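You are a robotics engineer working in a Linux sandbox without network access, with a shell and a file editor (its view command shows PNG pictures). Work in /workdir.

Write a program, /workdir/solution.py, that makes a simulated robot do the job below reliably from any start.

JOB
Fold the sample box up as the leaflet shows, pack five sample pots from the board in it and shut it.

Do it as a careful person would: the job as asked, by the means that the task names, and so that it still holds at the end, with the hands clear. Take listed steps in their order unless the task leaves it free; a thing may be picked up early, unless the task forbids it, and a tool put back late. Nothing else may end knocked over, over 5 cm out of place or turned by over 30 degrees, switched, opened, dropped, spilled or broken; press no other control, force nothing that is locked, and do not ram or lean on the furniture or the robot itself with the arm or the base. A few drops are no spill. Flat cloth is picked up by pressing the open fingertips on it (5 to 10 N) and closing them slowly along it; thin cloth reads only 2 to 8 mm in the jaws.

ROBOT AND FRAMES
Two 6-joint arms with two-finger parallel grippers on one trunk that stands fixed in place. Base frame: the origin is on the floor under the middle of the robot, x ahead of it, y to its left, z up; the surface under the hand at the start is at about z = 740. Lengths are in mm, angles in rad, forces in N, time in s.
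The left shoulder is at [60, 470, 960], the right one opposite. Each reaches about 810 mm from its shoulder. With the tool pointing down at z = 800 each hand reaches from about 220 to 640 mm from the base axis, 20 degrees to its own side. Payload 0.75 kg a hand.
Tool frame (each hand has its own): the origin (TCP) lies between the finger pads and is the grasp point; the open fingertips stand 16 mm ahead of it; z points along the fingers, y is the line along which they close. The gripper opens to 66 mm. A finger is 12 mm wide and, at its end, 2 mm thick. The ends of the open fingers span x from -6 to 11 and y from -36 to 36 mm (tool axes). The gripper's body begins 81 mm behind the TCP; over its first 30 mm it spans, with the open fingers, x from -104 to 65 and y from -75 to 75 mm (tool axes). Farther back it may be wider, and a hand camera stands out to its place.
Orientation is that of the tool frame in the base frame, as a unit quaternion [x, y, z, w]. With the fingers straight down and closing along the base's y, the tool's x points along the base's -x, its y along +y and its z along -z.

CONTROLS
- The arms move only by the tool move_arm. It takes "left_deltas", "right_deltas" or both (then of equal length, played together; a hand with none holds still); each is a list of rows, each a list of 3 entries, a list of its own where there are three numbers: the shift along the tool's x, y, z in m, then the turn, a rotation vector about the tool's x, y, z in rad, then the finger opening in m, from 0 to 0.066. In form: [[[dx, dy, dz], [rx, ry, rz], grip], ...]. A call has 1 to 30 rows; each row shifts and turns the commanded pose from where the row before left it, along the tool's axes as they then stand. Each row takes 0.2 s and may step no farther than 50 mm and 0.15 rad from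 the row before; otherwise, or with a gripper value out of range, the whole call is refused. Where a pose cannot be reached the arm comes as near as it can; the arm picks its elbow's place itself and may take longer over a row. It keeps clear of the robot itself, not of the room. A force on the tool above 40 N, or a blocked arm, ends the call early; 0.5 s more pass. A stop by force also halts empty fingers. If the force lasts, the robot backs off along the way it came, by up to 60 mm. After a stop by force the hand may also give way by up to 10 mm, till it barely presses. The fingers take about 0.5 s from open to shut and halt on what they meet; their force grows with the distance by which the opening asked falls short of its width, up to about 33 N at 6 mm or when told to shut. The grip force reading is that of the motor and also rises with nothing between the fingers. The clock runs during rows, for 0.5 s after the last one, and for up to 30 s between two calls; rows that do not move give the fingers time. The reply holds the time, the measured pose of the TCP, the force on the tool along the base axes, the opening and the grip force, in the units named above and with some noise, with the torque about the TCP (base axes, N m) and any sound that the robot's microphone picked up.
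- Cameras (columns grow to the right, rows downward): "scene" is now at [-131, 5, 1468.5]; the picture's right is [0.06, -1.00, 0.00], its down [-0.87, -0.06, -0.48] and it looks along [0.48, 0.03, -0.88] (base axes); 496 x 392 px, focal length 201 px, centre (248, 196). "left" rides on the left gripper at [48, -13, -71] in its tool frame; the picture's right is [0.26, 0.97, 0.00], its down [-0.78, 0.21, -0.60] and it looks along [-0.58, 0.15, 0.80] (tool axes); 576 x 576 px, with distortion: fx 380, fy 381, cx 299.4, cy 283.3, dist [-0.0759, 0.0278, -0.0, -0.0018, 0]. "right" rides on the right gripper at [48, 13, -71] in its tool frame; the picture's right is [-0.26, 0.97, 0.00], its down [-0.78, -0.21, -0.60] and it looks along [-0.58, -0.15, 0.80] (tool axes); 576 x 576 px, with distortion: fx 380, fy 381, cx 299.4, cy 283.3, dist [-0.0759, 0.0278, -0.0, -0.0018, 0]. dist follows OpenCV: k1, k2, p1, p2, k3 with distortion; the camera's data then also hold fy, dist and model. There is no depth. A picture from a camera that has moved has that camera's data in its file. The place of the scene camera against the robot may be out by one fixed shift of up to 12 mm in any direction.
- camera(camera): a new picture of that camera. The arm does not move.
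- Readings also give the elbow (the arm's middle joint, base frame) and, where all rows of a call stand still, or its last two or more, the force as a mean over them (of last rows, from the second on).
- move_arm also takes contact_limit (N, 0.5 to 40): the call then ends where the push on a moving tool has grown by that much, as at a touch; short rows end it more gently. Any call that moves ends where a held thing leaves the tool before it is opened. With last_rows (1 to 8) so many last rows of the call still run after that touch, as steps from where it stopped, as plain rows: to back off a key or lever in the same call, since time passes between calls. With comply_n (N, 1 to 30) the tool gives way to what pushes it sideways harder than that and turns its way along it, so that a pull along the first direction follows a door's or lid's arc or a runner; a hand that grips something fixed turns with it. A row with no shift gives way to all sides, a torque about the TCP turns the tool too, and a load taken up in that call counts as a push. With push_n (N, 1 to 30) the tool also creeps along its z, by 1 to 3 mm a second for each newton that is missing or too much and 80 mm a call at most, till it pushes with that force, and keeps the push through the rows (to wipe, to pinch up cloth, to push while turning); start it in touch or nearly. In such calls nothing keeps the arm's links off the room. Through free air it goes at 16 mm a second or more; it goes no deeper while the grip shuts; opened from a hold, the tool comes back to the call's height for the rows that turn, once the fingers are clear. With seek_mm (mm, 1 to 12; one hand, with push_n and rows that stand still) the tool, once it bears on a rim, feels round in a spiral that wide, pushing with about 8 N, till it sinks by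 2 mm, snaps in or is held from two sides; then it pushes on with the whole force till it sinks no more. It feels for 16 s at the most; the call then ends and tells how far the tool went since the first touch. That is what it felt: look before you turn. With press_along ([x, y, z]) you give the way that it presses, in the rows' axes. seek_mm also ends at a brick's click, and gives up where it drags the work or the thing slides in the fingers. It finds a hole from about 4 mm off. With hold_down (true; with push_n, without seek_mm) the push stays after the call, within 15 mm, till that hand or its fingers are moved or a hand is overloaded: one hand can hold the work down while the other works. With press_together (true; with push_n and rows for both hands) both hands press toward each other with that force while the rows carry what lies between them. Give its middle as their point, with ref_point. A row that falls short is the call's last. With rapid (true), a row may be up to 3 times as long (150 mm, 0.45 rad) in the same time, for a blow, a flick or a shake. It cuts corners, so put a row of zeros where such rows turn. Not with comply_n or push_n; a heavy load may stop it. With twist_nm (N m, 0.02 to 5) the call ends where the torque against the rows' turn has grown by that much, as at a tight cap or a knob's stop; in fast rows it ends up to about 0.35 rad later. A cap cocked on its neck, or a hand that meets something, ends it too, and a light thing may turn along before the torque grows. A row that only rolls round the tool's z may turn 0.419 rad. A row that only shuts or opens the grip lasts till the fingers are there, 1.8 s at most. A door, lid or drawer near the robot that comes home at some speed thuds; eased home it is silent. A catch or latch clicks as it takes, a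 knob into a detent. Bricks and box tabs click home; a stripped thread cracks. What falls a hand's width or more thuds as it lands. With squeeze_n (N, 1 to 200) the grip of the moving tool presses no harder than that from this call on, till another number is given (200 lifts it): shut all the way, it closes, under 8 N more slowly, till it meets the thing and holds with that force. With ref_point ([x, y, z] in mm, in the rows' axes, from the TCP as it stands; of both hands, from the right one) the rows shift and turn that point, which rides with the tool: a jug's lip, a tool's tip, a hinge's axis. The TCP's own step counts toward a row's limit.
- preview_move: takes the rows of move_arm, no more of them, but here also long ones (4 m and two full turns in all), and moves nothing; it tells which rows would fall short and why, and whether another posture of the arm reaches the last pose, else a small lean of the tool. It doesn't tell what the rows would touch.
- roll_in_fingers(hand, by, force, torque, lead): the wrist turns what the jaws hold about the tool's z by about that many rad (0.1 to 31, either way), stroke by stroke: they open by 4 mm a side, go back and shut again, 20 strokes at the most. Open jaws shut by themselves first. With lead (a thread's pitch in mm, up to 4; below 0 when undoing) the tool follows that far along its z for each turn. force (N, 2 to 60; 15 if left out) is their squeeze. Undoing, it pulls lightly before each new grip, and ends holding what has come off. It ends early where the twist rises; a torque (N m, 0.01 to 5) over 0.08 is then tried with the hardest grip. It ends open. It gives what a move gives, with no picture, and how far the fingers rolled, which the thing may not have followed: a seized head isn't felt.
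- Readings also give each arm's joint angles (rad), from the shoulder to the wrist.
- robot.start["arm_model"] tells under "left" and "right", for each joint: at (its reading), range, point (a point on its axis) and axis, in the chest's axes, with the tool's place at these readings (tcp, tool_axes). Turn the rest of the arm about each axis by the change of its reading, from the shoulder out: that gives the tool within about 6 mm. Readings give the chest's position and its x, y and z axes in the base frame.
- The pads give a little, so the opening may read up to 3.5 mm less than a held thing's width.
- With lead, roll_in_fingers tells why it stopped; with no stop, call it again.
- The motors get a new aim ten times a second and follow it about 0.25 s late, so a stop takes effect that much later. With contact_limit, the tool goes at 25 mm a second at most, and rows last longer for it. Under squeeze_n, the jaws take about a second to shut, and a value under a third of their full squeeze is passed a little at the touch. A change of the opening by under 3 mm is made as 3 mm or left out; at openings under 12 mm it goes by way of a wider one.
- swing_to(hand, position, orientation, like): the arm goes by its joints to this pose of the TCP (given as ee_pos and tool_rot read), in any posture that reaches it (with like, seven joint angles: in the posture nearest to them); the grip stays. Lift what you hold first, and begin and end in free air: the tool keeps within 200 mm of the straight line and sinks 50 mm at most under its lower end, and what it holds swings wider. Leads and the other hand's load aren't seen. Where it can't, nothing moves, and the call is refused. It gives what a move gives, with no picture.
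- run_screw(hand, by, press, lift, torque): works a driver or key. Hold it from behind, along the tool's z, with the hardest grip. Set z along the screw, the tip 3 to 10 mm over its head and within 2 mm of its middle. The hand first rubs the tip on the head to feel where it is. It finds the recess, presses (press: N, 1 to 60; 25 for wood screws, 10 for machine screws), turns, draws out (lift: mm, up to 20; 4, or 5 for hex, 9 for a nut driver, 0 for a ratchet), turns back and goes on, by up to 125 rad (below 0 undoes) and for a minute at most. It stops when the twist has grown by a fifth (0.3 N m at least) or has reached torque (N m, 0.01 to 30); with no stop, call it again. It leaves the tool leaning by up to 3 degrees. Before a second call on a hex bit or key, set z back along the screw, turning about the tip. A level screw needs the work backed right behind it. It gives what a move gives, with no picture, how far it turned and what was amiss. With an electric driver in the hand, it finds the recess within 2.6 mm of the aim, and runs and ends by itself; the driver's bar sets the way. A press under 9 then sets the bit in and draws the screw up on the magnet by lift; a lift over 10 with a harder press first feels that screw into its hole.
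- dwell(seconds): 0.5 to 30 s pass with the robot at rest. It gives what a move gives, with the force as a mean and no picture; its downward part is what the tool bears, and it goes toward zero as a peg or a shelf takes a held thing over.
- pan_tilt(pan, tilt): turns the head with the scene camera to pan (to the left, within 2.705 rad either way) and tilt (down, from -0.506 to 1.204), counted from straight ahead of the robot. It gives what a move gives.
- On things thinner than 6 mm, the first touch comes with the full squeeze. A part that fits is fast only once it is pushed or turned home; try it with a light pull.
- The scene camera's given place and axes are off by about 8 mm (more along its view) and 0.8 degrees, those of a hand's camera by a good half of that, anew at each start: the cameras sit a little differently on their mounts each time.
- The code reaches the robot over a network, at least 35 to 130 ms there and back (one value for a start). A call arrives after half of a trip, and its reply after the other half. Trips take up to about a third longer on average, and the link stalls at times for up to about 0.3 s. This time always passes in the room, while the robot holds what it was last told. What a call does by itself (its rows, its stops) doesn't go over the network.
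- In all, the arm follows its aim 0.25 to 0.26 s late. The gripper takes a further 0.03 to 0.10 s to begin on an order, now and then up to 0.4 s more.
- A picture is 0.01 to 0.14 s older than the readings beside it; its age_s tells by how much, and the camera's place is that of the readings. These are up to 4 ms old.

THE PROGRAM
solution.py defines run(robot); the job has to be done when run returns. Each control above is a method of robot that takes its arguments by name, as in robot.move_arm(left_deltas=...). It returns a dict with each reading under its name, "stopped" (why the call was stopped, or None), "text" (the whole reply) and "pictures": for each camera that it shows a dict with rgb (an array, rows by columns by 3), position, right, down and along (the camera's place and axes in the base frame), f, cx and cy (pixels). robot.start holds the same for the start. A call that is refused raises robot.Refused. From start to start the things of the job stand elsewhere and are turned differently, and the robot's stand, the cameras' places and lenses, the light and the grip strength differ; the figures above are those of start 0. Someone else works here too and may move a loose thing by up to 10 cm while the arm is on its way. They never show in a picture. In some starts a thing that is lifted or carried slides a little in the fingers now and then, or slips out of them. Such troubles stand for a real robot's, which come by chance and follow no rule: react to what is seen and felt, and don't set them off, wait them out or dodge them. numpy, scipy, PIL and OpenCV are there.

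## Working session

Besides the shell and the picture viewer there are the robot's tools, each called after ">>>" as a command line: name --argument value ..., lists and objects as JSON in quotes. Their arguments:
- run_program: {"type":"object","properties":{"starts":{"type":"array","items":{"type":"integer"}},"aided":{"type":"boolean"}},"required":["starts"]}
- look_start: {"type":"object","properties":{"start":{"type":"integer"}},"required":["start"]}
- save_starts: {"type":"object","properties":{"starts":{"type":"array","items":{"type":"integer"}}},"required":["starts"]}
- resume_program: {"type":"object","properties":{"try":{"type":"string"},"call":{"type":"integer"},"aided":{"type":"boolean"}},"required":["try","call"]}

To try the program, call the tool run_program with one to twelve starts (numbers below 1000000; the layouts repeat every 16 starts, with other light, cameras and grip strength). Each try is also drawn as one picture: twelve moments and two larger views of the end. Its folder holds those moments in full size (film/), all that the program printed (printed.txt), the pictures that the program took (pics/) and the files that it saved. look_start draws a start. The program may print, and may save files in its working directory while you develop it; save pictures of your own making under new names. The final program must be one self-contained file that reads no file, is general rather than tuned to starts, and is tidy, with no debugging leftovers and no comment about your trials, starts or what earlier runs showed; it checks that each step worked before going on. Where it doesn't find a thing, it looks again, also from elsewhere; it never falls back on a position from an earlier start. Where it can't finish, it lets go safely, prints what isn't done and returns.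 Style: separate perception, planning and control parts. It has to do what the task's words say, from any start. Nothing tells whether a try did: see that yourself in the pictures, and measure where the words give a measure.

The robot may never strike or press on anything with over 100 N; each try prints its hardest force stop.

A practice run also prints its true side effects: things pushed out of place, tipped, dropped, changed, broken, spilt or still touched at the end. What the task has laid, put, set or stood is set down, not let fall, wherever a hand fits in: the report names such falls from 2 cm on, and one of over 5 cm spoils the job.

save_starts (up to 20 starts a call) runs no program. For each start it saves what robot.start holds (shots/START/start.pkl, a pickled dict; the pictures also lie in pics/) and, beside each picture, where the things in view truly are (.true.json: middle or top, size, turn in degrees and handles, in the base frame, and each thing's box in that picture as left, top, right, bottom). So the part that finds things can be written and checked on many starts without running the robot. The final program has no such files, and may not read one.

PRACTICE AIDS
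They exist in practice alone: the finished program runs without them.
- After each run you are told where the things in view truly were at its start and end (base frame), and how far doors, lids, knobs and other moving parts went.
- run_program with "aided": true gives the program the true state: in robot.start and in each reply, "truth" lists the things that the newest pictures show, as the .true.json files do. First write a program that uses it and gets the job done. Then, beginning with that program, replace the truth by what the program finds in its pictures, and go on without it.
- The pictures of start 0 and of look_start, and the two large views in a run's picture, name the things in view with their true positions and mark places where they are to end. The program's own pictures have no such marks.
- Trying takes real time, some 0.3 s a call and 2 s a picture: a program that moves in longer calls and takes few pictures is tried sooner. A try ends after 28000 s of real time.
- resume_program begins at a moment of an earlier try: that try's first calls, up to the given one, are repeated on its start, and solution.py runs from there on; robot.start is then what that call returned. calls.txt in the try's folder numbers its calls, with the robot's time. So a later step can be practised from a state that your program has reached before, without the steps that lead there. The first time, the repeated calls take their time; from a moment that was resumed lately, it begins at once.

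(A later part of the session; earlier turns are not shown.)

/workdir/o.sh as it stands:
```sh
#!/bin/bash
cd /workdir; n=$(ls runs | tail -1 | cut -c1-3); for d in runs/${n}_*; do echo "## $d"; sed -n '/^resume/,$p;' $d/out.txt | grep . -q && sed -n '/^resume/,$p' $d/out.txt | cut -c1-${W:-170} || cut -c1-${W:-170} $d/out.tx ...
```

```bash
cd /workdir; cat src/d_control.py; cat dev/h.py; cat dev/full.py dev/x7.py
```

```text
# ======================================================================================================================
# Control
# ======================================================================================================================

SAG = np.array([0.0, 2.1, 2.0, 6.0, 3.0, 0.0]) / 1000
FRICTION = np.array([0.3, 5.6, 4.5, 2.3, 3.3, 2.5]) / 1000
FRICTION_PER_LOAD = np.array([0.0, 1.0, 1.0, 5.0, 3.0, 0.0]) / 1000
ROW_SHIFT, ROW_TURN, ROW_JOINT, ROWS_PER_CALL, MOST_PAUSES = 42.0, 0.14, 0.17, 30, 8


@dataclass
class Servo:
    """What is known of one arm: the joint angles ordered and aimed at, and the way that each joint last went."""
    ordered: np.ndarray
    aim: np.ndarray
    grip: float
    drift: np.ndarray = field(default_factory=lambda: np.zeros(6))
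    in_step: bool = False


class Rig:
    """Moves the soft arms to true poses, allowing for their calibration, sag, friction and load."""

    def __init__(self, robot):
        self.robot, self.reading, self.clicks = robot, robot.start, 0
        self.calibration = first_calibrations(robot.start)
        self.servo = {hand: Servo(self.read_joints(hand), self.read_joints(hand), self.gap(hand)) for hand in HANDS}

    def forget_calibration(self):
        self.calibration = first_calibrations(self.robot.start)

    def read_joints(self, hand):
        return read_joints(self.reading, hand)

    def joints(self, hand):
        return self.read_joints(hand) + self.calibration[hand].joints

    def gap(self, hand):
        return read_gap(self.reading, hand)

    def balls(self, hand):
        return Arm(hand, self.joints(hand)).balls(self.gap(hand))[None]

    def force(self, hand):
        return np.array(self.reading[hand + '_ft_force'], float)

    def torque(self, hand):
        return np.array(self.reading[hand + '_torque'], float)

    def pose(self, hand, side=0):
        """Where the hand truly is, as a stroke of one pose."""
        arm, gap = Arm(hand, self.joints(hand)), self.gap(hand)
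        tip = arm.tcp + self.calibration[hand].shift + arm.rot @ fingertip(arm.rot, side, gap)
        return Stroke.of_tip(tip, arm.rot, gap, side, self.servo[hand].grip)

    def locate(self, hand, stroke):
        """Where the point of the hand truly is that the stroke's last pose has as its tip."""
        now = self.pose(hand)
        return now.tcp[0] + now.rot[0] @ stroke.rot[-1].T @ (stroke.tip[-1] - stroke.tcp[-1])

    def within_reach(self, hand, stroke):
        return joint_room(hand, solve_arm(hand, stroke.tcp - self.calibration[hand].shift, stroke.rot)) > -15

    def follow(self, hand, stroke, **options):
        """Plays a stroke; tells whether it ran to its end."""
        calibration = self.calibration[hand]
        if not self.within_reach(hand, stroke).all():
            raise Trouble(f'a pose is beyond the reach of the {hand} arm')
        joints = solve_arm(hand, stroke.tcp - calibration.shift, stroke.rot)
        load = Arm(hand, joints).torques(stroke.tip - calibration.shift, stroke.force)
        return self.follow_joints(hand, joints, stroke.grip, load, **options)

    def follow_joints(self, hand, joints, grips, load=0.0, carrying=False, **options):
        """Unless a thing is being carried, it is no reason to stop that the fingers lose touch."""
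        servo, other = self.servo[hand], self.servo[OTHER[hand]]
        orders, grips = self.orders_for(hand, joints, load), np.broadcast_to(grips, len(joints))
        done, pauses = 0, 0
        while done < len(orders):
            rows, served, kept = [], [], other.ordered
            for number in range(done, len(orders)):
                more = self.rows_between(hand, servo.ordered, orders[number], grips[number])
                if len(rows) + len(more) > ROWS_PER_CALL and rows:
                    break
                rows, served = rows + more, served + [number] * len(more)
                servo.ordered, servo.grip = orders[number], float(grips[number])
            done = served[-1] + 1
            if not self.call('move_arm', **{hand + '_deltas': rows}, **options):
                row, pauses = re.search(r'row (\d+).*left the tool', self.reading['stopped']), pauses + 1
                if carrying or not row or pauses > MOST_PAUSES:
                    return False
                self.restore(OTHER[hand], kept)
                done = min(served[int(row[1]) - 1] + 1, len(orders) - 1)
        return True

    def orders_for(self, hand, joints, load):
        servo, aims = self.servo[hand], joints - self.calibration[hand].joints
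        weights = Arm(hand, joints).weight_torques()
        orders = aims + load / JOINT_STIFFNESS - SAG * weights
        for aim, order, weight in zip(aims, orders, weights):
            servo.drift, servo.aim = np.clip(servo.drift + (aim - servo.aim) / 0.004, -1, 1), aim
            order += servo.drift * (FRICTION + FRICTION_PER_LOAD * np.abs(weight))
        return np.clip(orders, JOINT_RANGE[:, 0] + 0.002, JOINT_RANGE[:, 1] - 0.002)

    def restore(self, hand, order):
        """Gives a hand back the order that a stop has taken from it."""
        servo = self.servo[hand]
        rows, servo.ordered = self.rows_between(hand, servo.ordered, order, servo.grip), order
        self.call('move_arm', **{hand + '_deltas': rows})

    @staticmethod
    def rows_between(hand, start, end, grip):
        for count in itertools.count(max(1, int(np.ceil(np.abs(end - start).max() / ROW_JOINT)))):
            arm = Arm(hand, np.linspace(start, end, count + 1))
            back = np.swapaxes(arm.rot[:-1], 1, 2)
            shifts, turns = rotate(back, np.diff(arm.tcp, axis=0)), to_rotvec(back @ arm.rot[1:])
            if np.linalg.norm(shifts, axis=1).max() <= ROW_SHIFT and np.linalg.norm(turns, axis=1).max() <= ROW_TURN:
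                return [[list(shift / 1000), list(by), float(grip) / 1000] for shift, by in zip(shifts, turns)]

    def call(self, control, **arguments):
        try:
            self.reading = getattr(self.robot, control)(**arguments)
        except self.robot.Refused as refusal:
            for hand in HANDS:
                self.lose_step(hand)
            raise Trouble(f'{control} was refused: {refusal}') from None
        self.clicks += str(self.reading.get('heard')).count('click')
        if self.reading['stopped']:
            for hand in HANDS:
                self.lose_step(hand)
        return not self.reading['stopped']

    def lose_step(self, hand):
        """After a stop the robot holds the arm where it is, without pushing; its aim is no longer known exactly."""
        servo, joints = self.servo[hand], self.read_joints(hand)
        servo.ordered, servo.in_step = joints - SAG * Arm(hand, self.joints(hand)).weight_torques(), False

    def regain_step(self, hand):
        """In free air, sets the robot's aim to the one on record, which rows can only change by steps."""
        servo = self.servo[hand]
        if not servo.in_step:
            arm = Arm(hand, servo.ordered)
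            servo.in_step = self.call('swing_to', hand=hand, position=arm.tcp.tolist(),
                                      orientation=Rotation.from_matrix(arm.rot).as_quat().tolist())

    def move(self, hand, stroke, **options):
        if not self.follow(hand, stroke, **options):
            raise Trouble(f'the {hand} hand was stopped: {self.reading["stopped"]}')

    def wait(self, seconds):
        self.call('dwell', seconds=seconds)

    def press(self, hand, pose, newtons):
        """Feels for the level surface that the pose names, from just above it, and presses a fingertip on it."""
        calibration, astray = self.calibration[hand], 0.0
        for stroke in (pose[[0] * 3].shifted(vectors(0, 0, [6, 3, 1])) + pose.pushing(-3 * Z), pose[[0, 0]].pushing(-newtons * Z)):
            self.move(hand, stroke)
            found = self.locate(hand, pose)[2] - pose.tip[0, 2]
            astray += found
            if abs(astray) > 9:
                break
            calibration.shift = calibration.shift - Z * found
            self.servo[hand].aim = self.read_joints(hand)
        if abs(astray) > 9 or self.force(hand)[2] < newtons / 4:
            calibration.shift = calibration.shift + Z * (astray - found * (abs(astray) > 9))
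            raise Trouble(f'the {hand} hand did not come to press where it should')

    def picture(self, camera):
        self.wait(0.5)
        reply = self.robot.camera(camera=camera)
        return View(camera, reply['pictures'][camera], self.reading, self.calibration)


# ---- development harness ----
import pickle,glob,io,time,os,traceback
np.set_printoptions(precision=1,suppress=True,linewidth=220)
G=globals()
import builtins,sys
OUT=[]
def print(*a,**k):
    OUT.append(' '.join(map(str,a)))
    if LOUD: builtins.print(*a,**k)
LOUD=False
def fail():
    t=traceback.format_exc(limit=-3);OUT.append(t);builtins.print(' | '.join(l.strip() for l in t.split('\n') if l.strip().startswith(('File','<','T','V','I','K','A','N')))[-400:])
class Pk(pickle.Pickler):
    def persistent_id(s,o):
        if isinstance(o,type) and G.get(o.__name__) is o and o.__module__==Trouble.__module__: return o.__name__
        if isinstance(o,Spy): return 'ROBOT'
class Up(pickle.Unpickler):
    robot=None
    def persistent_load(s,n): return s.robot if n=='ROBOT' else G[n]
def dumps(o): f=io.BytesIO();Pk(f).dump(o);return f.getvalue()
def loads(b,robot=None): u=Up(io.BytesIO(b));u.robot=robot;return u.load()
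def ab(k): return ''.join(w[0] for w in k.split()).upper() if k!='lid' else 'LID'
class Spy:
    def __init__(s,robot):
        s.r,s.Refused,s.start,s.truth,s.n=robot,robot.Refused,robot.start,{},0;s.log=[];s.take(robot.start)
    def take(s,r):
        pots=[t for t in r.get('truth') or [] if t['name']=='sample pot' and 'centre' in t]
        if pots: s.truth['pots']=pots
        for t in r.get('truth') or []: s.truth[t['name'].replace('sample box ','')]=t
        s.time=r.get('time',getattr(s,'time',0));s.last=r
    def __getattr__(s,k):
        f=getattr(s.r,k)
        def g(**kw):
            r=f(**kw);s.n+=1;s.take(r)
            s.log.append(f"{s.n} {k} "+' '.join(f"{h[0]} {np.round(r[h+'_ee_pos'],1)} F{np.round(r[h+'_ft_force'])} g{r[h+'_finger_gap']}" for h in HANDS if h+'_deltas' in kw)+f" {len(kw.get('left_deltas',kw.get('right_deltas',[])))}")
            if r.get('stopped') and 'left the tool' not in r['stopped']: print('\n'.join('      '+l for l in s.log[-3:]))
            if r.get('stopped'): print('   STOP',s.n,k,r['stopped'][:90])
            snd=[l for l in r.get('text','').split('\n') if re.search('click|sound|hear|thud|crack|microph',l)]
            if snd: print('   SOUND',s.n,snd,[k for k in r if re.search('sound|hear|mic',k)])
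            if 'short' in r.get('text',''): print('   SHORT',s.n,[l for l in r['text'].split('\n') if 'short' in l][0][:160])
            return r
        return g
    def box(s):
        t=s.truth['sample box'];return Box(*t['centre'][:2],t['yaw'],{n:s.truth.get(n,{}).get('now',0.) for n in list(PANELS)[1:]})
LAST={}
def show(b):
    ch={k:a for k,a in b.angles.items() if abs(a-LAST.get(k,0))>1.5};LAST.update(ch)
    return f"{b.x:.0f},{b.y:.0f},{b.yaw:.0f} "+' '.join(f'{ab(k)}:{a:.0f}' for k,a in ch.items())
class Dev(Job):
    cheat=False;quiet=False;film=()
    def __init__(s,robot,prev=None):
        s.spy=Spy(robot);s.marks={};s.looks=[];s.stage=None;s.extra={}
        if not robot.start.get('time',1)>0: Job.__init__(s,s.spy)
        else:
            for f in sorted(glob.glob('/workdir/runs/*/marks.pkl'))[::-1]:
                s.marks=pickle.load(open(f,'rb'))
                if any(abs(v[0]-robot.start['time'])<.35 for v in s.marks.values()): print(f);break
            else: raise Trouble('no mark')
            s.stage=min(list(s.marks)[::-1],key=lambda k:abs(s.marks[k][0]-robot.start['time']));t,s.spy.n,b=s.marks[s.stage]
            print('resume',s.stage,t,robot.start['time']);st,T=loads(b,s.spy);s.__dict__.update(st);s.spy.truth={**T,**s.spy.truth}
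            s.marks={k:v for k,v in s.marks.items() if v[0]<=t}
    def state(s): return {k:v for k,v in s.__dict__.items() if k not in('spy','marks','looks','stage')}
    def mark(s,name):
        while name in s.marks: name+="'"
        r=s.rig.reading;s.rig.reading={k:v for k,v in r.items() if k!='pictures'}
        s.marks[name]=(s.spy.time,s.spy.n,dumps((s.state(),s.spy.truth)));s.rig.reading=r
        print(f'== {name} call {s.spy.n} t {s.spy.time:.0f}',show(s.spy.box()) if 'sample box' in s.spy.truth else '')
    def do(s,name,f,*a):
        if name in s.marks: return
        f(*a);s.mark(name)
    def note(s,tag,*v):
        if not s.quiet: print('  ',tag,*[x if isinstance(x,str) else np.round(x,1) for x in v],'|',show(s.spy.box()) if 'sample box' in s.spy.truth else '')
    def tip(s,tag,hand,side=0):
        F=s.spy.box().frame;p=s.rig.pose(hand,side);s.note(f'{tag} {hand[0]}',F.into(p.tip[0]),s.rig.force(hand)@F.rot,s.rig.gap(hand))
    def trace(s,tag,hand,stroke,parts=1,**kw):
        for rows in np.array_split(np.arange(len(stroke)),parts):
            part=stroke[rows];s.rig.move(hand,part,**kw);F=s.world.box.frame
            s.note(tag,F.into(part.tip[-1]).round(),'err',(s.rig.locate(hand,part)-part.tip[-1])@F.rot,'F',(s.rig.force(hand)@F.rot).round(),s.rig.gap(hand))
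            if s.film: s.spy.camera(camera=hand);print('      ',' '.join(f'{ab(k)} {s.spy.box().frame.into(s.spy.truth[k]["centre"]).round()}' for k in s.film))
    def sight(s,view,reach=0,sweep=0,in_doubt=()):
        aided='sample box' in s.spy.truth
        s.looks.append(dumps(dict(n=s.spy.n,world=s.world,reach=reach,in_doubt=in_doubt,truth=s.spy.box() if aided else None,views=[packview(view)])))
        b,share=Job.sight(s,view,reach,sweep,in_doubt)
        if aided:
            t=s.spy.box();d=b.place-t.place;d[2]=wrap(d[2])
            print('   fit',s.spy.n,view.camera[0],reach,f'{share:.2f}',d,' '.join(f'{ab(k)}:{a-t.angles[k]:+.0f}' for k,a in b.angles.items() if abs(a-t.angles[k])>6))
        else: print('   fit',s.spy.n,view.camera[0],reach,f'{share:.2f}',b.place)
        return b,share
    def mark_before(s,plan,step):
        print('  plan',step.name,plan.hand,round(plan.merit),plan.way.cost);s.mark('before '+step.name)
    def carry(s,plan):
        print('  carry',plan.hand,plan.start.round(),plan.goal.round(),round(plan.merit),'lean',np.degrees(np.arccos(-plan.pick.rot[0,2,2])).round())
        Job.carry(s,plan);s.mark('pot')
    def work(s):
        if s.world is None: s.survey();s.mark('survey')
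        s.fold(FOLDING,CLOSING)
        if 'pots' not in s.done: s.pack()
        s.fold(CLOSING)
    def save(s):
        open('out.txt','w').write('\n'.join(OUT)+'\n');open('log.txt','w').write('\n'.join(s.spy.log));pickle.dump(s.marks,open('marks.pkl','wb'));pickle.dump(s.looks,open('looks.pkl','wb'))
def packview(v):
    d=dict(v.__dict__);d['tones']=cv2.imencode('.jpg',np.clip(np.exp(v.tones)-10,0,255).round().astype(np.uint8),[1,97,cv2.IMWRITE_JPEG_SAMPLING_FACTOR,cv2.IMWRITE_JPEG_SAMPLING_FACTOR_444])[1];d['blind']=np.packbits(v.blind);return d
def unpackview(d):
    v=View.__new__(View);v.__dict__.update(d);v.tones=np.log(cv2.imdecode(d['tones'],1).astype(np.float32)+10);v.blind=np.unpackbits(d['blind'])[:v.tones[...,0].size].reshape(v.tones.shape[:2])>0;return v
MOST_TROUBLES=6
def run(robot):
    j=Dev(robot);t=time.time()
    try: j.work();j.stand_clear()
    except Exception: fail()
    finally:
        builtins.print(len(j.done),'done',j.troubles,'troubles',j.left_undone()[:1],f'{time.time()-t:.0f}s');j.save()
def run(robot):
    j=Dev(robot);rig=j.rig
    try:
        plan,step=j.next_step(j.agenda(FOLDING));hand=plan.hand;name=step.panels[0];print(step.name,plan.way.cost)
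        st=j.level(plan,j.begin(plan));F=j.world.box.frame@plan.way.frame;ax=F.rot[:,1]
        def ang(): return round(j.spy.truth[name]['now'],1)
        def state(tag):
            tips=[F.into(rig.pose(hand,s).tip[0]) for s in (1,-1)]
            print('    ',tag,'gap',rig.gap(hand),'ang',ang(),'tips',*tips,'F',(rig.force(hand)@F.rot).round(),'T',round(rig.torque(hand)@ax,2))
        def trial(dt=0,sq=11,push=20,dx=0,slow=False,pic=False):
            R=from_rotvec(np.radians(dt)*ax);f=lambda s:s.turned(R).shifted(dx*F.rot[:,0]).pushing(-push*Z)
            pinch,rock=f(st['pinch 0']),f(st['rock 0'])[:11]
            print('trial',dt,sq,push,dx,slow)
            rig.move(hand,pinch[[0,0]].pushing(0).shifted(5*Z)+pinch[[0,0]])
            rig.move(hand,pinch,squeeze_n=sq);state('pinch')
            if pic: rig.picture(hand);state('later')
            if slow:
                for i in range(len(rock)): rig.move(hand,rock[i]);state(f'row {i}')
            else: rig.move(hand,rock);state('rock')
            rig.move(hand,rock[::-1][::2]+pinch[::-1][3:].pushing(LIGHT_PUSH))
        trial(pic=True);trial(slow=True)
        for dt in (-1.2,-.6,.6): trial(dt=dt)
        trial(sq=16);trial(push=13);trial(dx=-3);trial(dx=3)
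    except Exception: fail()
    finally: j.save()
```

```bash
cd /workdir; sed -n 1,300p src/e_job.py
```

```text
# ======================================================================================================================
# The job: looking after the world
# ======================================================================================================================

WELL_SEEN, SEEN, MOVED = 0.6, 0.45, 15.0


class Astray(Trouble):
    """A thing is not where it was; nothing has been touched."""


class Bench:
    """Keeps the picture of the world up to date, and moves the hands about in it."""

    def __init__(self, robot):
        self.rig, self.world = Rig(robot), None

    def travel(self, hand, joints, grip, laden=False):
        rig = self.rig
        rig.regain_step(hand)
        route = plan_travel(hand, rig.joints(hand), joints, max(grip, rig.gap(hand)), self.world, rig.balls(OTHER[hand]), laden)
        if not rig.follow_joints(hand, route, grip, carrying=laden):
            raise Trouble(f'the {hand} arm was stopped on its way: {rig.reading["stopped"]}')

    def park(self, hand):
        if np.abs(self.rig.joints(hand) - park_joints(hand))[:3].max() > 0.1:
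            self.travel(hand, park_joints(hand), self.rig.servo[hand].grip)

    def reach(self, hand, stroke, laden=False):
        """Travels to where a stroke begins."""
        joints = solve_arm(hand, stroke.tcp[0] - self.rig.calibration[hand].shift, stroke.rot[0])
        self.travel(hand, joints, stroke.grip[0], laden)

    def withdraw(self, hand):
        """Wherever a hand is at work, it opens a little and draws back along its fingers."""
        rig = self.rig
        now, gap = rig.pose(hand), rig.gap(hand)
        if now.tip[0, 2] < TABLE_Z + 180 and now.rot[0, 2, 2] < 0:
            gaps = np.minimum(gap + np.array([3, 6, 10, 14, 18]), FULL_GAP)
            opened = replace(now[[0] * 5], gap=gaps, grip=gaps).shifted(vectors(0, 0, [0, 1, 2, 3, 4]))
            away = opened + opened.onward(80 * unit(Z - now.rot[0, :, 2]), 12)
            rig.follow(hand, away[:max(1, np.argmin(np.r_[rig.within_reach(hand, away), False]))])

    def view(self, hand, points, distance, taken=()):
        rig = self.rig
        joints = plan_view(hand, rig.calibration[hand].seat, points, distance, self.world, rig.balls(OTHER[hand]),
                           rig.joints(hand), taken)
        if joints is None:
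            raise Trouble(f'the {hand} camera cannot be brought over the place')
        self.travel(hand, joints, FULL_GAP)
        return rig.picture(hand)

    def survey(self):
        """Finds all things, and calibrates arms and cameras on the flat blank, which must lie still meanwhile."""
        rig = self.rig
        for hand in HANDS:
            rig.regain_step(hand)
            rig.follow_joints(hand, park_joints(hand)[None], FULL_GAP)
        for pan in (None, None, 0.25, -0.2, 0.0):
            if pan is not None:
                rig.call('pan_tilt', pan=pan, tilt=1.05)
            rig.forget_calibration()
            scene = rig.picture('scene')
            blank = find_blank(scene)
            self.world = blank and find_world(scene, blank.box)
            if self.world and self.calibrate_on(blank, scene):
                scene = rig.picture('scene')
                box, share = fit_box(scene, blank.box, ())
                self.note('survey', share, apart(box, blank.box))
                self.world = find_world(scene, blank.box)
                if self.world and share > SEEN and apart(box, blank.box) < 5:
                    return
        raise Trouble('the blank and the board are not to be found')

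    def calibrate_on(self, blank, scene):
        views = [scene]
        for hand in HANDS:
            taken = []
            for distance in (330, 260, 260, 300):
                view = self.view(hand, blank.box.rim(50), distance, taken)
                if not taken:
                    find_mount(view)
                taken.append(view)
                if match_view(view, blank, self.world.fixtures()) > WELL_SEEN:
                    views.append(view)
                    calibrate(views, blank)
            self.park(hand)
            self.note('views', len(views))
            if sum(view.camera == hand for view in views) < 3:
                return False
        return True

    def sight(self, view, reach=0, sweep=0, in_doubt=()):
        screens = self.world.screens()
        if reach:
            return find_box(view, self.world.box, screens, reach, sweep, in_doubt)
        return fit_box(view, self.world.box, screens)

    def look(self, in_doubt=()):
        """Finds the box anew, and the angles of the panels in doubt; gives the last view of it."""
        hand = min(HANDS, key=lambda hand: np.linalg.norm(SHOULDER[hand] - self.world.box.frame.origin))
        taken, sights = [], []
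        self.park(OTHER[hand])
        while len(sights) < (3 if in_doubt else 1):
            missed = len(taken) - len(sights)
            if missed > 3:
                raise Trouble('the box is not to be seen as it should be')
            if missed % 2 and not sights:
                self.park(hand)
                box, share = self.sight(self.rig.picture('scene'), 130 * (missed + 1) / 2, 60 * missed, in_doubt)
                self.world = self.world.at(box.place) if share > SEEN else self.world
            taken.append(self.view(hand, self.world.box.rim(50), 350, taken))
            box, share = self.sight(taken[-1], 54, 24, in_doubt)
            if share > WELL_SEEN - 0.04 * missed:
                sights.append((taken[-1], box))
                self.world = replace(self.world, box=box)
        self.world = self.world.bent(find_angles(sights, self.world.screens(), in_doubt))
        return sights[-1][0]

    def take_stock(self, false_pots=()):
        """Finds the pots anew: in the box, then in the scene, then with the hands' cameras from all over the table."""
        def add(view, middle, reach):
            for x, y, _ in find_pots(view, middle, reach, CARD * 2, 0.5):
                known = [*self.world.pots, *false_pots]
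                if (len(self.world.pots) + len(self.world.packed) < POT_COUNT and self.world.may_stand(x, y)
                        and all(np.hypot(x - other[0], y - other[1]) > POT_RADIUS for other in known)):
                    self.world.pots.append(self.world.foot(x, y))

        view, frame = self.look(), self.world.box.frame
        packed = [frame.into(foot)[:2] for foot in find_pots(view, frame.origin[:2], (100, 100), CARD) if self.world.in_box(foot)]
        self.world = replace(self.world, pots=[], packed=packed)
        for hand in HANDS:
            self.park(hand)
        scene = self.rig.picture('scene')
        self.world.board = refind_board(scene, self.world.board)
        add(scene, *SEARCHED)
        for x, y in [self.world.board[:2], frame.origin[:2], *grid((330, 560), (-200, 50, 300, 520))]:
            if len(self.world.pots) + len(self.world.packed) >= POT_COUNT:
                break
            hand = 'left' if y > 0 else 'right'
            self.park(OTHER[hand])
            add(self.view(hand, vectors(*(grid((-90, 90), (-90, 90)) + (x, y)).T, TABLE_Z), 350), (x, y), (190, 190))
        self.note('stock', len(self.world.pots), len(self.world.packed))


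# ======================================================================================================================
# The job: the steps
# ======================================================================================================================

SETTING_TIME, ONE_CARD, HEMMED, JAMMED, POT_HELD = 6.0, (1.0, 5.0), 4.2, 22.0, (32.0, 46.0)


class Hands(Bench):
    """Does single steps as they were planned, and feels whether they work."""

    def placed(self, plan):
        frame = self.world.box.frame @ plan.way.frame
        return {name: stroke.placed(frame) for name, stroke in plan.way.strokes.items()}

    def confirm(self, hand):
        """From where the hand is, sees that the box is still there, and just where."""
        view = self.rig.picture(hand)
        box, share = self.sight(view)
        if share < WELL_SEEN:
            box, share = max((box, share), self.sight(view, 40, 16), key=lambda found: found[1])
        if share < SEEN or apart(box, self.world.box) > 2 * MOVED:
            raise Astray('the box is not where it was')
        self.world = replace(self.world, box=box)

    def begin(self, plan):
        """Brings the hands to their work, and gives the strokes for where the box is then seen to be."""
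        rig, other = self.rig, OTHER[plan.hand]
        self.park(other)
        self.reach(plan.hand, self.placed(plan)['descend'])
        if plan.hold:
            self.reach(other, plan.hold.shifted(70 * Z))
        self.confirm(plan.hand)
        if plan.hold:
            rig.move(other, plan.hold.shifted(70 * Z).onward(-58 * Z, 20))
            rig.press(other, plan.hold, 20)
        return self.placed(plan)

    def let_go(self, plan):
        if plan.hold:
            self.rig.move(OTHER[plan.hand], plan.hold + plan.hold.onward(70 * Z, 15))
            self.park(OTHER[plan.hand])

    def expect(self, hand, least, most, complaint):
        self.note(complaint[:14], self.rig.gap(hand))
        if not least <= self.rig.gap(hand) <= most:
            raise Trouble(complaint)

    def level(self, plan, strokes):
        """Seats both fingertips beside a flap; gives the strokes, turned by as much as the hand was out of level."""
        rig, hand, seat = self.rig, plan.hand, strokes['seat']
        axis = (self.world.box.frame @ plan.way.frame).rot[:, 1]
        rig.move(hand, strokes['descend'])
        rig.press(hand, seat[0], 14)
        for row in range(1, len(seat)):
            rig.move(hand, seat[row])
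            if rig.torque(hand) @ axis < 0:
                break
        self.note('seat', SEAT_TILTS[row])
        bias = from_rotvec(np.radians(SEAT_TILTS[row] - 0.6 - LEVEL_TILT) * axis)
        return {name: stroke.turned(bias) for name, stroke in strokes.items()}

    def prise(self, plan, strokes, angle):
        """Lifts a flap off the table, from the angle that it has."""
        rig, hand, needed = self.rig, plan.hand, len(plan.way.lifts)
        lifts = int(np.searchsorted([*plan.way.lifts[1:], plan.way.lifts[-1] + 14], angle + 3))
        for _ in range(needed + 3):
            if lifts == needed:
                return
            pinch, rock = strokes[f'pinch {lifts}'], strokes[f'rock {lifts}']
            rig.move(hand, pinch, squeeze_n=11)
            if lifts > 2 and rig.gap(hand) < pinch.grip[-1] + 4:
                return
            pinched = rig.gap(hand)
            rig.move(hand, rock)
            rig.wait(1.5)
            held = rig.gap(hand) > rock.grip[-1] + 2.5
            self.note('rock', pinched, rig.gap(hand), rock.grip[-1])
            rig.move(hand, strokes[f'ease {lifts}'])
            lifts += held or lifts > 0
        if lifts < needed:
            raise Trouble('the edge keeps slipping off the finger')

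    def fold_flap(self, plan, step):
        rig, hand = self.rig, plan.hand
        strokes = self.level(plan, self.begin(plan))
        self.prise(plan, strokes, self.world.box.angles[step.panels[0]])
        rig.move(hand, strokes['fork'])
        rig.move(hand, strokes['shut'], squeeze_n=25)
        self.expect(hand, *ONE_CARD, 'the flap is not between the fingers')
        rig.move(hand, strokes['fold'])
        rig.wait(SETTING_TIME)
        self.expect(hand, *ONE_CARD, 'the flap has left the fingers')
        rig.move(hand, strokes['return'])
        if 'crease' in strokes:
            rig.move(hand, strokes['part'])
            rig.press(hand, strokes['anchor'], 18)
            rig.move(hand, strokes['crease'], squeeze_n=25)
            rig.wait(SETTING_TIME)
            self.note('peak')
        rig.move(hand, strokes['leave'])

    def fold_hem(self, plan, step):
        rig, hand = self.rig, plan.hand
        strokes = self.level(plan, self.begin(plan))
        self.prise(plan, strokes, self.world.box.angles['wall top'])
        rig.move(hand, strokes['close'], squeeze_n=13)
        self.expect(hand, ONE_CARD[0], JAMMED, 'the fingers do not close in on the wall top')
        rig.move(hand, strokes['first hem'], squeeze_n=20)
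        rig.wait(2)
        rig.move(hand, strokes['first ease'])
        for turns in range(1, 5):
            rig.move(hand, strokes['shut'], squeeze_n=30)
            rig.move(hand, strokes['hem'])
            rig.wait(3)
            gap = rig.gap(hand)
            self.note('hem', gap)
            rig.move(hand, strokes['ease'])
            if turns > 1 and gap < HEMMED:
                break
        rig.move(hand, strokes['leave'])
        if gap < ONE_CARD[0]:
            raise Trouble('the wall top has left the fingers')

    def fold_ear(self, plan, step):
        rig, hand = self.rig, plan.hand
        strokes = self.begin(plan)
        first = int(np.searchsorted([end - 25 for _, _, end, _ in EAR_SWEEPS[:-1]], self.world.box.angles[step.panels[0]]))
        for sweep in range(first, len(EAR_SWEEPS)):
            if sweep == first:
                rig.move(hand, strokes[f'anchor {sweep}'][[0] * 3].shifted(vectors(0, 0, [75, 45, 15])))
            rig.press(hand, strokes[f'anchor {sweep}'], 16)
            rig.move(hand, strokes[f'sweep {sweep}'], squeeze_n=20)
            rig.wait(SETTING_TIME / (len(EAR_SWEEPS) - sweep))
            self.expect(hand, ONE_CARD[0], JAMMED, 'the ear has not come along')
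            rig.move(hand, strokes[f'return {sweep}'])

    def fold_wall(self, plan, step):
        rig, hand = self.rig, plan.hand
        strokes = self.begin(plan)
        rig.move(hand, strokes['descend'] + strokes['hold'], squeeze_n=25)
        self.expect(hand, *ONE_CARD, 'the wall is not between the fingers')
        rig.move(hand, strokes['leave'])

    def fold_front(self, plan, step):
        rig, hand = self.rig, plan.hand
        strokes = self.level(plan, self.begin(plan))
        self.prise(plan, strokes, self.world.box.angles['front wall'])
        rig.move(hand, strokes['stand'])
        rig.wait(SETTING_TIME)
        self.note('stood')
        rig.move(hand, strokes['rear'])
        clicks = rig.clicks
        rig.move(hand, strokes['roll'], squeeze_n=200)
```

```bash
cd /workdir; sed -n 300,543p src/e_job.py
```

```text
        rig.move(hand, strokes['roll'], squeeze_n=200)
        self.note('rolled')
        rig.move(hand, strokes['squeeze'])
        self.note('squeezed', rig.gap(hand))
        for shears in range(1, 7):
            rig.move(hand, strokes['shear'])
            self.note('sheared', rig.gap(hand))
            rig.move(hand, strokes['regrip'])
            if shears > 2 and rig.clicks > clicks + 1:
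                break
        rig.move(hand, strokes['leave'])
        self.let_go(plan)
        if rig.clicks == clicks:
            raise Trouble('the tabs have not clicked')

    def fold_back(self, plan, step):
        rig, hand = self.rig, plan.hand
        strokes = self.begin(plan)
        rig.move(hand, strokes['descend'] + strokes['hold'], squeeze_n=12)
        self.expect(hand, *ONE_CARD, 'the wing is not between the fingers')
        rig.move(hand, strokes['rise'])
        rig.wait(SETTING_TIME)
        self.expect(hand, *ONE_CARD, 'the wing has left the fingers')
        rig.move(hand, strokes['sink'] + strokes['leave'])
        self.let_go(plan)

    def fold_lid(self, plan, step):
        rig, back, front = self.rig, plan.hand, plan.partner.hand
        tucking = self.begin(plan.partner)
        self.reach(back, self.placed(plan)['descend'])
        self.confirm(back)
        sweeping = self.placed(plan)
        rig.move(front, tucking['descend'])
        rig.move(back, sweeping['descend'] + sweeping['sweep'])
        self.note('swept')
        for name in ('take', 'push', 'tuck', 'slip', 'press'):
            rig.move(front, tucking[name])
            self.note(name, rig.force(front) @ self.world.box.frame.rot)
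        rig.wait(SETTING_TIME)
        rig.move(front, tucking['leave'])
        rig.move(back, sweeping['leave'])
        rig.wait(SETTING_TIME)

    def slide(self, plan, places):
        """Takes hold of the box and moves it through these places."""
        rig, hand = self.rig, plan.hand
        strokes = self.begin(plan)
        home = self.world.box.frame.inverse()
        rig.move(hand, strokes['descend'])
        if plan.way.touching:
            rig.move(hand, strokes['hold'], squeeze_n=25)
            self.expect(hand, *ONE_CARD, 'the wall is not between the fingers')
            held = strokes['hold'][-1].shifted(2 * Z)
        else:
            rig.press(hand, strokes['hold'], 12)
            held = strokes['hold']
        path = [held.placed(on_table(place) @ home) for place in places[1:]]
        path = sum(path[1:], path[0])
        if not plan.way.touching:
            path = path.pushing(6 * unit(np.diff(path.tip, axis=0, prepend=held.tip)) - 12 * Z)
        self.world = self.world.at(places[len(places) // 2])
        rig.move(hand, path)
        self.world = self.world.at(places[-1])
        rig.move(hand, self.placed(plan)['leave'])

    def spot_pot(self, hand, foot):
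        """Where the pot truly stands that is expected at this foot, or None."""
        seen = find_pots(self.rig.picture(hand), foot[:2], (24, 24), foot[2] - TABLE_Z)
        return seen[0] if seen else None

    def pick(self, plan):
        rig, hand = self.rig, plan.hand
        self.park(OTHER[hand])
        self.reach(hand, plan.pick.shifted(plan.start + HOVER * Z))
        foot = self.spot_pot(hand, plan.start)
        if foot is None:
            raise Astray('a pot is not where it was')
        self.note('pot', foot - plan.start)
        self.world = self.world.without(plan.start)
        pick = plan.pick.shifted(foot)
        rig.move(hand, pick.shifted(HOVER * Z).onward(-HOVER * Z, 20))
        rig.move(hand, replace(pick, grip=np.zeros(1))[[0] * 5], squeeze_n=15)
        self.expect(hand, *POT_HELD, 'the pot is not between the fingers')
        return foot

    def set_down(self, hand, pose):
        """Lowers the held pot from above, till the hand has this pose, and lets go of it."""
        held = replace(pose, grip=np.zeros(1))
        self.rig.move(hand, held.shifted(HOVER * Z).onward((8 - HOVER) * Z, 18) + held.shifted(8 * Z).onward(-10 * Z, 3.5), carrying=True)
        self.rig.move(hand, pose[[0] * 3] + pose.onward(HOVER * Z, 20))

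    def carry(self, plan):
        """A pot that cannot be taken to its goal is put back."""
        rig, hand, box = self.rig, plan.hand, self.world.box
        home, goal = plan.pick.shifted(self.pick(plan)), plan.goal
        try:
            rig.move(hand, replace(home, grip=np.zeros(1)).onward(HOVER * Z, 16), carrying=True)
            self.reach(hand, replace(plan.place, grip=np.zeros(1)).shifted(goal + HOVER * Z), laden=True)
            if self.world.in_box(goal):
                self.confirm(hand)
                goal = self.world.box.frame.out(box.frame.into(goal))
            self.expect(hand, *POT_HELD, 'the pot has slipped')
        except Trouble:
            rig.wait(1)
            if rig.gap(hand) > POT_HELD[0]:
                self.reach(hand, replace(home, grip=np.zeros(1)).shifted(HOVER * Z), laden=True)
                self.set_down(hand, home)
            raise
        self.set_down(hand, plan.place.shifted(goal))
        foot = self.spot_pot(hand, goal)
        if foot is None:
            raise Trouble('the pot does not stand where it was put')
        self.note('stands', foot - goal)
        if self.world.in_box(foot):
            self.world.packed.append(self.world.box.frame.into(foot)[:2])
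        else:
            self.world.pots.append(foot)


# ======================================================================================================================
# The job: order, checks and second tries
# ======================================================================================================================

MOST_TROUBLES = 25


class Job(Hands):
    def __init__(self, robot):
        super().__init__(robot)
        self.done, self.spent, self.troubles = set(), [], 0

    def work(self):
        self.survey()
        self.fold(FOLDING, CLOSING)
        self.pack()
        self.fold(CLOSING)

    def left_undone(self):
        steps = [step.name for step in sum(FOLDING, [])] + ['pots'] + [step.name for step in sum(CLOSING, [])]
        return [name for name in steps if name not in self.done]

    def agenda(self, groups):
        return [group for group in ([step for step in group if step.name not in self.done] for group in groups) if group]

    def fold(self, groups, later=()):
        """Works through groups of steps; those of one group may come in any order."""
        while self.agenda(groups):
            plan = step = None
            try:
                plan, step = self.next_step(self.agenda([*groups, *later]))
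                self.mark_before(plan, step)
                getattr(self, 'fold_' + step.kind)(plan, step)
                self.world = self.world.bent(step.result)
                self.look()
                if not step.holds(self.world.box):
                    raise Trouble(f'the {step.name} has not stayed')
            except Trouble as trouble:
                touched = plan is not None and not isinstance(trouble, Astray)
                self.spent += [plan.way] * touched
                self.recover(trouble, step.panels if touched else ())
                if not touched or not step.holds(self.world.box):
                    continue
            self.done.add(step.name)
            self.mark(step.name)

    def pack(self):
        """Packs the pots, where the lid is to be shut if the box can be taken there, and counts them."""
        false_pots, placed = [], False
        while 'pots' not in self.done:
            plan = None
            try:
                self.take_stock(false_pots)
                if len(self.world.packed) >= POT_COUNT:
                    self.done.add('pots')
                elif not placed:
                    placed = True
                    self.move_box(CLOSING)
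                self.mark('before pots')
                while len(self.world.packed) < POT_COUNT:
                    plan = plan_packing(self.world)
                    if plan is None:
                        placed = False
                        raise Trouble('no pot is in sight and in reach')
                    self.carry(plan)
            except Trouble as trouble:
                if plan and str(trouble).startswith('a pot is not'):
                    false_pots = false_pots[-1:] + [plan.start]
                self.recover(trouble)
        self.mark('pots')

    def recover(self, trouble, in_doubt=()):
        """Takes the hands away and finds the box anew; gives up when there has been too much trouble."""
        while True:
            self.note('TROUBLE', str(trouble))
            self.troubles += 1
            if self.troubles > MOST_TROUBLES:
                raise trouble
            try:
                for hand in HANDS:
                    self.withdraw(hand)
                self.look(in_doubt)
                self.note('found', *[self.world.box.angles[name] for name in in_doubt])
                return
            except Trouble as more:
                trouble = more

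    def next_step(self, agenda):
        """A plan for one of the steps that are due, after moving the box if that makes room for it."""
        for least in (GOOD_ROOM, -np.inf):
            plans = [(choose([way for way in step.ways if way not in self.spent] or step.ways, self.world, AMPLE - 5)
                      or choose(step.ways, self.world), step) for step in agenda[0]]
            plans = [(plan, step) for plan, step in plans if plan and plan.merit >= least]
            if plans:
                return max(plans, key=lambda entry: entry[0].merit)
            self.move_box(agenda)
        raise Trouble(f'the {agenda[0][0].name} cannot be reached')

    def move_box(self, agenda):
        path = plan_station(self.world, agenda)
        self.note('station', *([] if path is None else [path[-1]]))
        while path is not None and len(path) > 1:
            plan, part = plan_slide(self.world, path)
            if not plan:
                return
            self.slide(plan, part)
            self.look()
            if apart(self.world.box, self.world.box.at(part[-1])) > 3 * MOVED:
                raise Trouble('the box has not followed the hand')
            path = path[len(part) - 1:]

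    def stand_clear(self):
        for move, hand in itertools.product((self.withdraw, self.park), HANDS) if self.world else ():
            with contextlib.suppress(Trouble):
                move(hand)


def run(robot):
    job = Job(robot)
    try:
        job.work()
    except Trouble as trouble:
        print(f'Giving up: {trouble}. Not done: {", ".join(job.left_undone())}.')
    finally:
        job.stand_clear()
```

```bash
cd /workdir; W=200 ./o.sh | head -90
```

```text
## runs/087_start12
resume before lid flap 825.0 825.1
lid flap 0.0
   fit 331 l 0 0.85 [-6.5  0.4  0.5] WT:+15 IW:-14
   seat -2.0 | 344,496,-158 RS:89 RFE:90 RBE:86 FW:90 WT:81 IW:98 LS:90 LFE:90 LBE:86
trial 0 11 20 0 False
     pinch gap 42.8 ang 0.3 tips [3.1 1.1 3. ] [-39.6   1.2   1.2] F [-3. -2. 11.] T -0.43
     later gap 42.8 ang 0.4 tips [3.1 1.2 2.9] [-39.7   1.3   1.2] F [-4. -2. 11.] T -0.37
     rock gap 42.5 ang 11.3 tips [3.1 1.6 2.9] [-39.    1.9   8.9] F [-5. -2. 11.] T -0.44
trial 0 11 20 0 True
     pinch gap 40.0 ang 0.1 tips [3.8 0.4 3. ] [-36.1   0.6   1.1] F [-2. -3. 11.] T -0.35
     row 0 gap 39.8 ang 0.1 tips [3.8 0.5 2.9] [-35.9   0.7   1.1] F [-3. -2. 12.] T -0.41
     row 1 gap 39.8 ang 0.4 tips [3.7 0.4 3. ] [-36.1   0.6   1.4] F [-2. -2. 13.] T -0.43
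     row 2 gap 39.8 ang 0.7 tips [3.8 0.4 2.9] [-36.    0.6   1.6] F [-2. -3. 14.] T -0.45
     row 3 gap 39.8 ang 0.9 tips [3.8 0.4 2.9] [-36.    0.6   1.7] F [-3. -2. 12.] T -0.46
     row 4 gap 39.8 ang 1.0 tips [3.7 0.5 2.9] [-36.    0.6   1.8] F [-2. -3. 11.] T -0.37
     row 5 gap 39.8 ang 1.3 tips [3.8 0.2 3.1] [-36.    0.4   2.2] F [-2. -3. 12.] T -0.5
     row 6 gap 39.8 ang 1.6 tips [3.8 0.2 3.2] [-35.9   0.3   2.4] F [-2. -2. 13.] T -0.49
     row 7 gap 39.8 ang 2.2 tips [3.9 0.4 3.1] [-35.9   0.5   2.8] F [-2. -2. 13.] T -0.49
     row 8 gap 39.8 ang 3.5 tips [3.5 0.6 3. ] [-36.2   0.8   3.7] F [-3. -3. 12.] T -0.45
     row 9 gap 39.5 ang 6.7 tips [3.7 0.4 2.9] [-35.7   0.6   5.8] F [-3. -3. 13.] T -0.48
     row 10 gap 39.5 ang 9.9 tips [3.6 0.7 3. ] [-35.5   0.9   8.2] F [-4. -3. 11.] T -0.44
trial -1.2 11 20 0 False
     pinch gap 31.5 ang 0.0 tips [-1.2  1.6  2.8] [-32.6   1.9   0.6] F [-0.  1. 15.] T -0.39
     rock gap 31.0 ang 0.0 tips [-1.3  1.6  3.2] [-32.1   1.9   6.7] F [-1. -2. 14.] T -0.33
      362 move_arm l [450.8 233.5 758.5] F[-0. -0. 15.] g31.5 9
      363 move_arm l [451.5 238.4 763.3] F[ 2. -0. 14.] g31.0 11
      364 move_arm l [450.3 239.1 760.2] F[-2.  2.  8.] g64.5 12
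   STOP 364 move_arm stopped in row 12 (left hand): the force on the tool passed its limit at 42 N (the reading
Traceback (most recent call last):
  File "solution.py", line 2621, in run
    for dt in (-1.2,-.6,.6): trial(dt=dt)
                             ~~~~~^^^^^^^
  File "solution.py", line 2619, in trial
    rig.move(hand,rock[::-1][::2]+pinch[::-1][3:].pushing(LIGHT_PUSH))
    ~~~~~~~~^^^^^^^^^^^^^^^^^^^^^^^^^^^^^^^^^^^^^^^^^^^^^^^^^^^^^^^^^^
  File "solution.py", line 1927, in move
    raise Trouble(f'the {hand} hand was stopped: {self.reading["stopped"]}')
<run_path>.Trouble: the left hand was stopped: stopped in row 12 (left hand): the force on the tool passed its limit at 42 N (the readings are from after the stop); the commanded pose is now the measu
```

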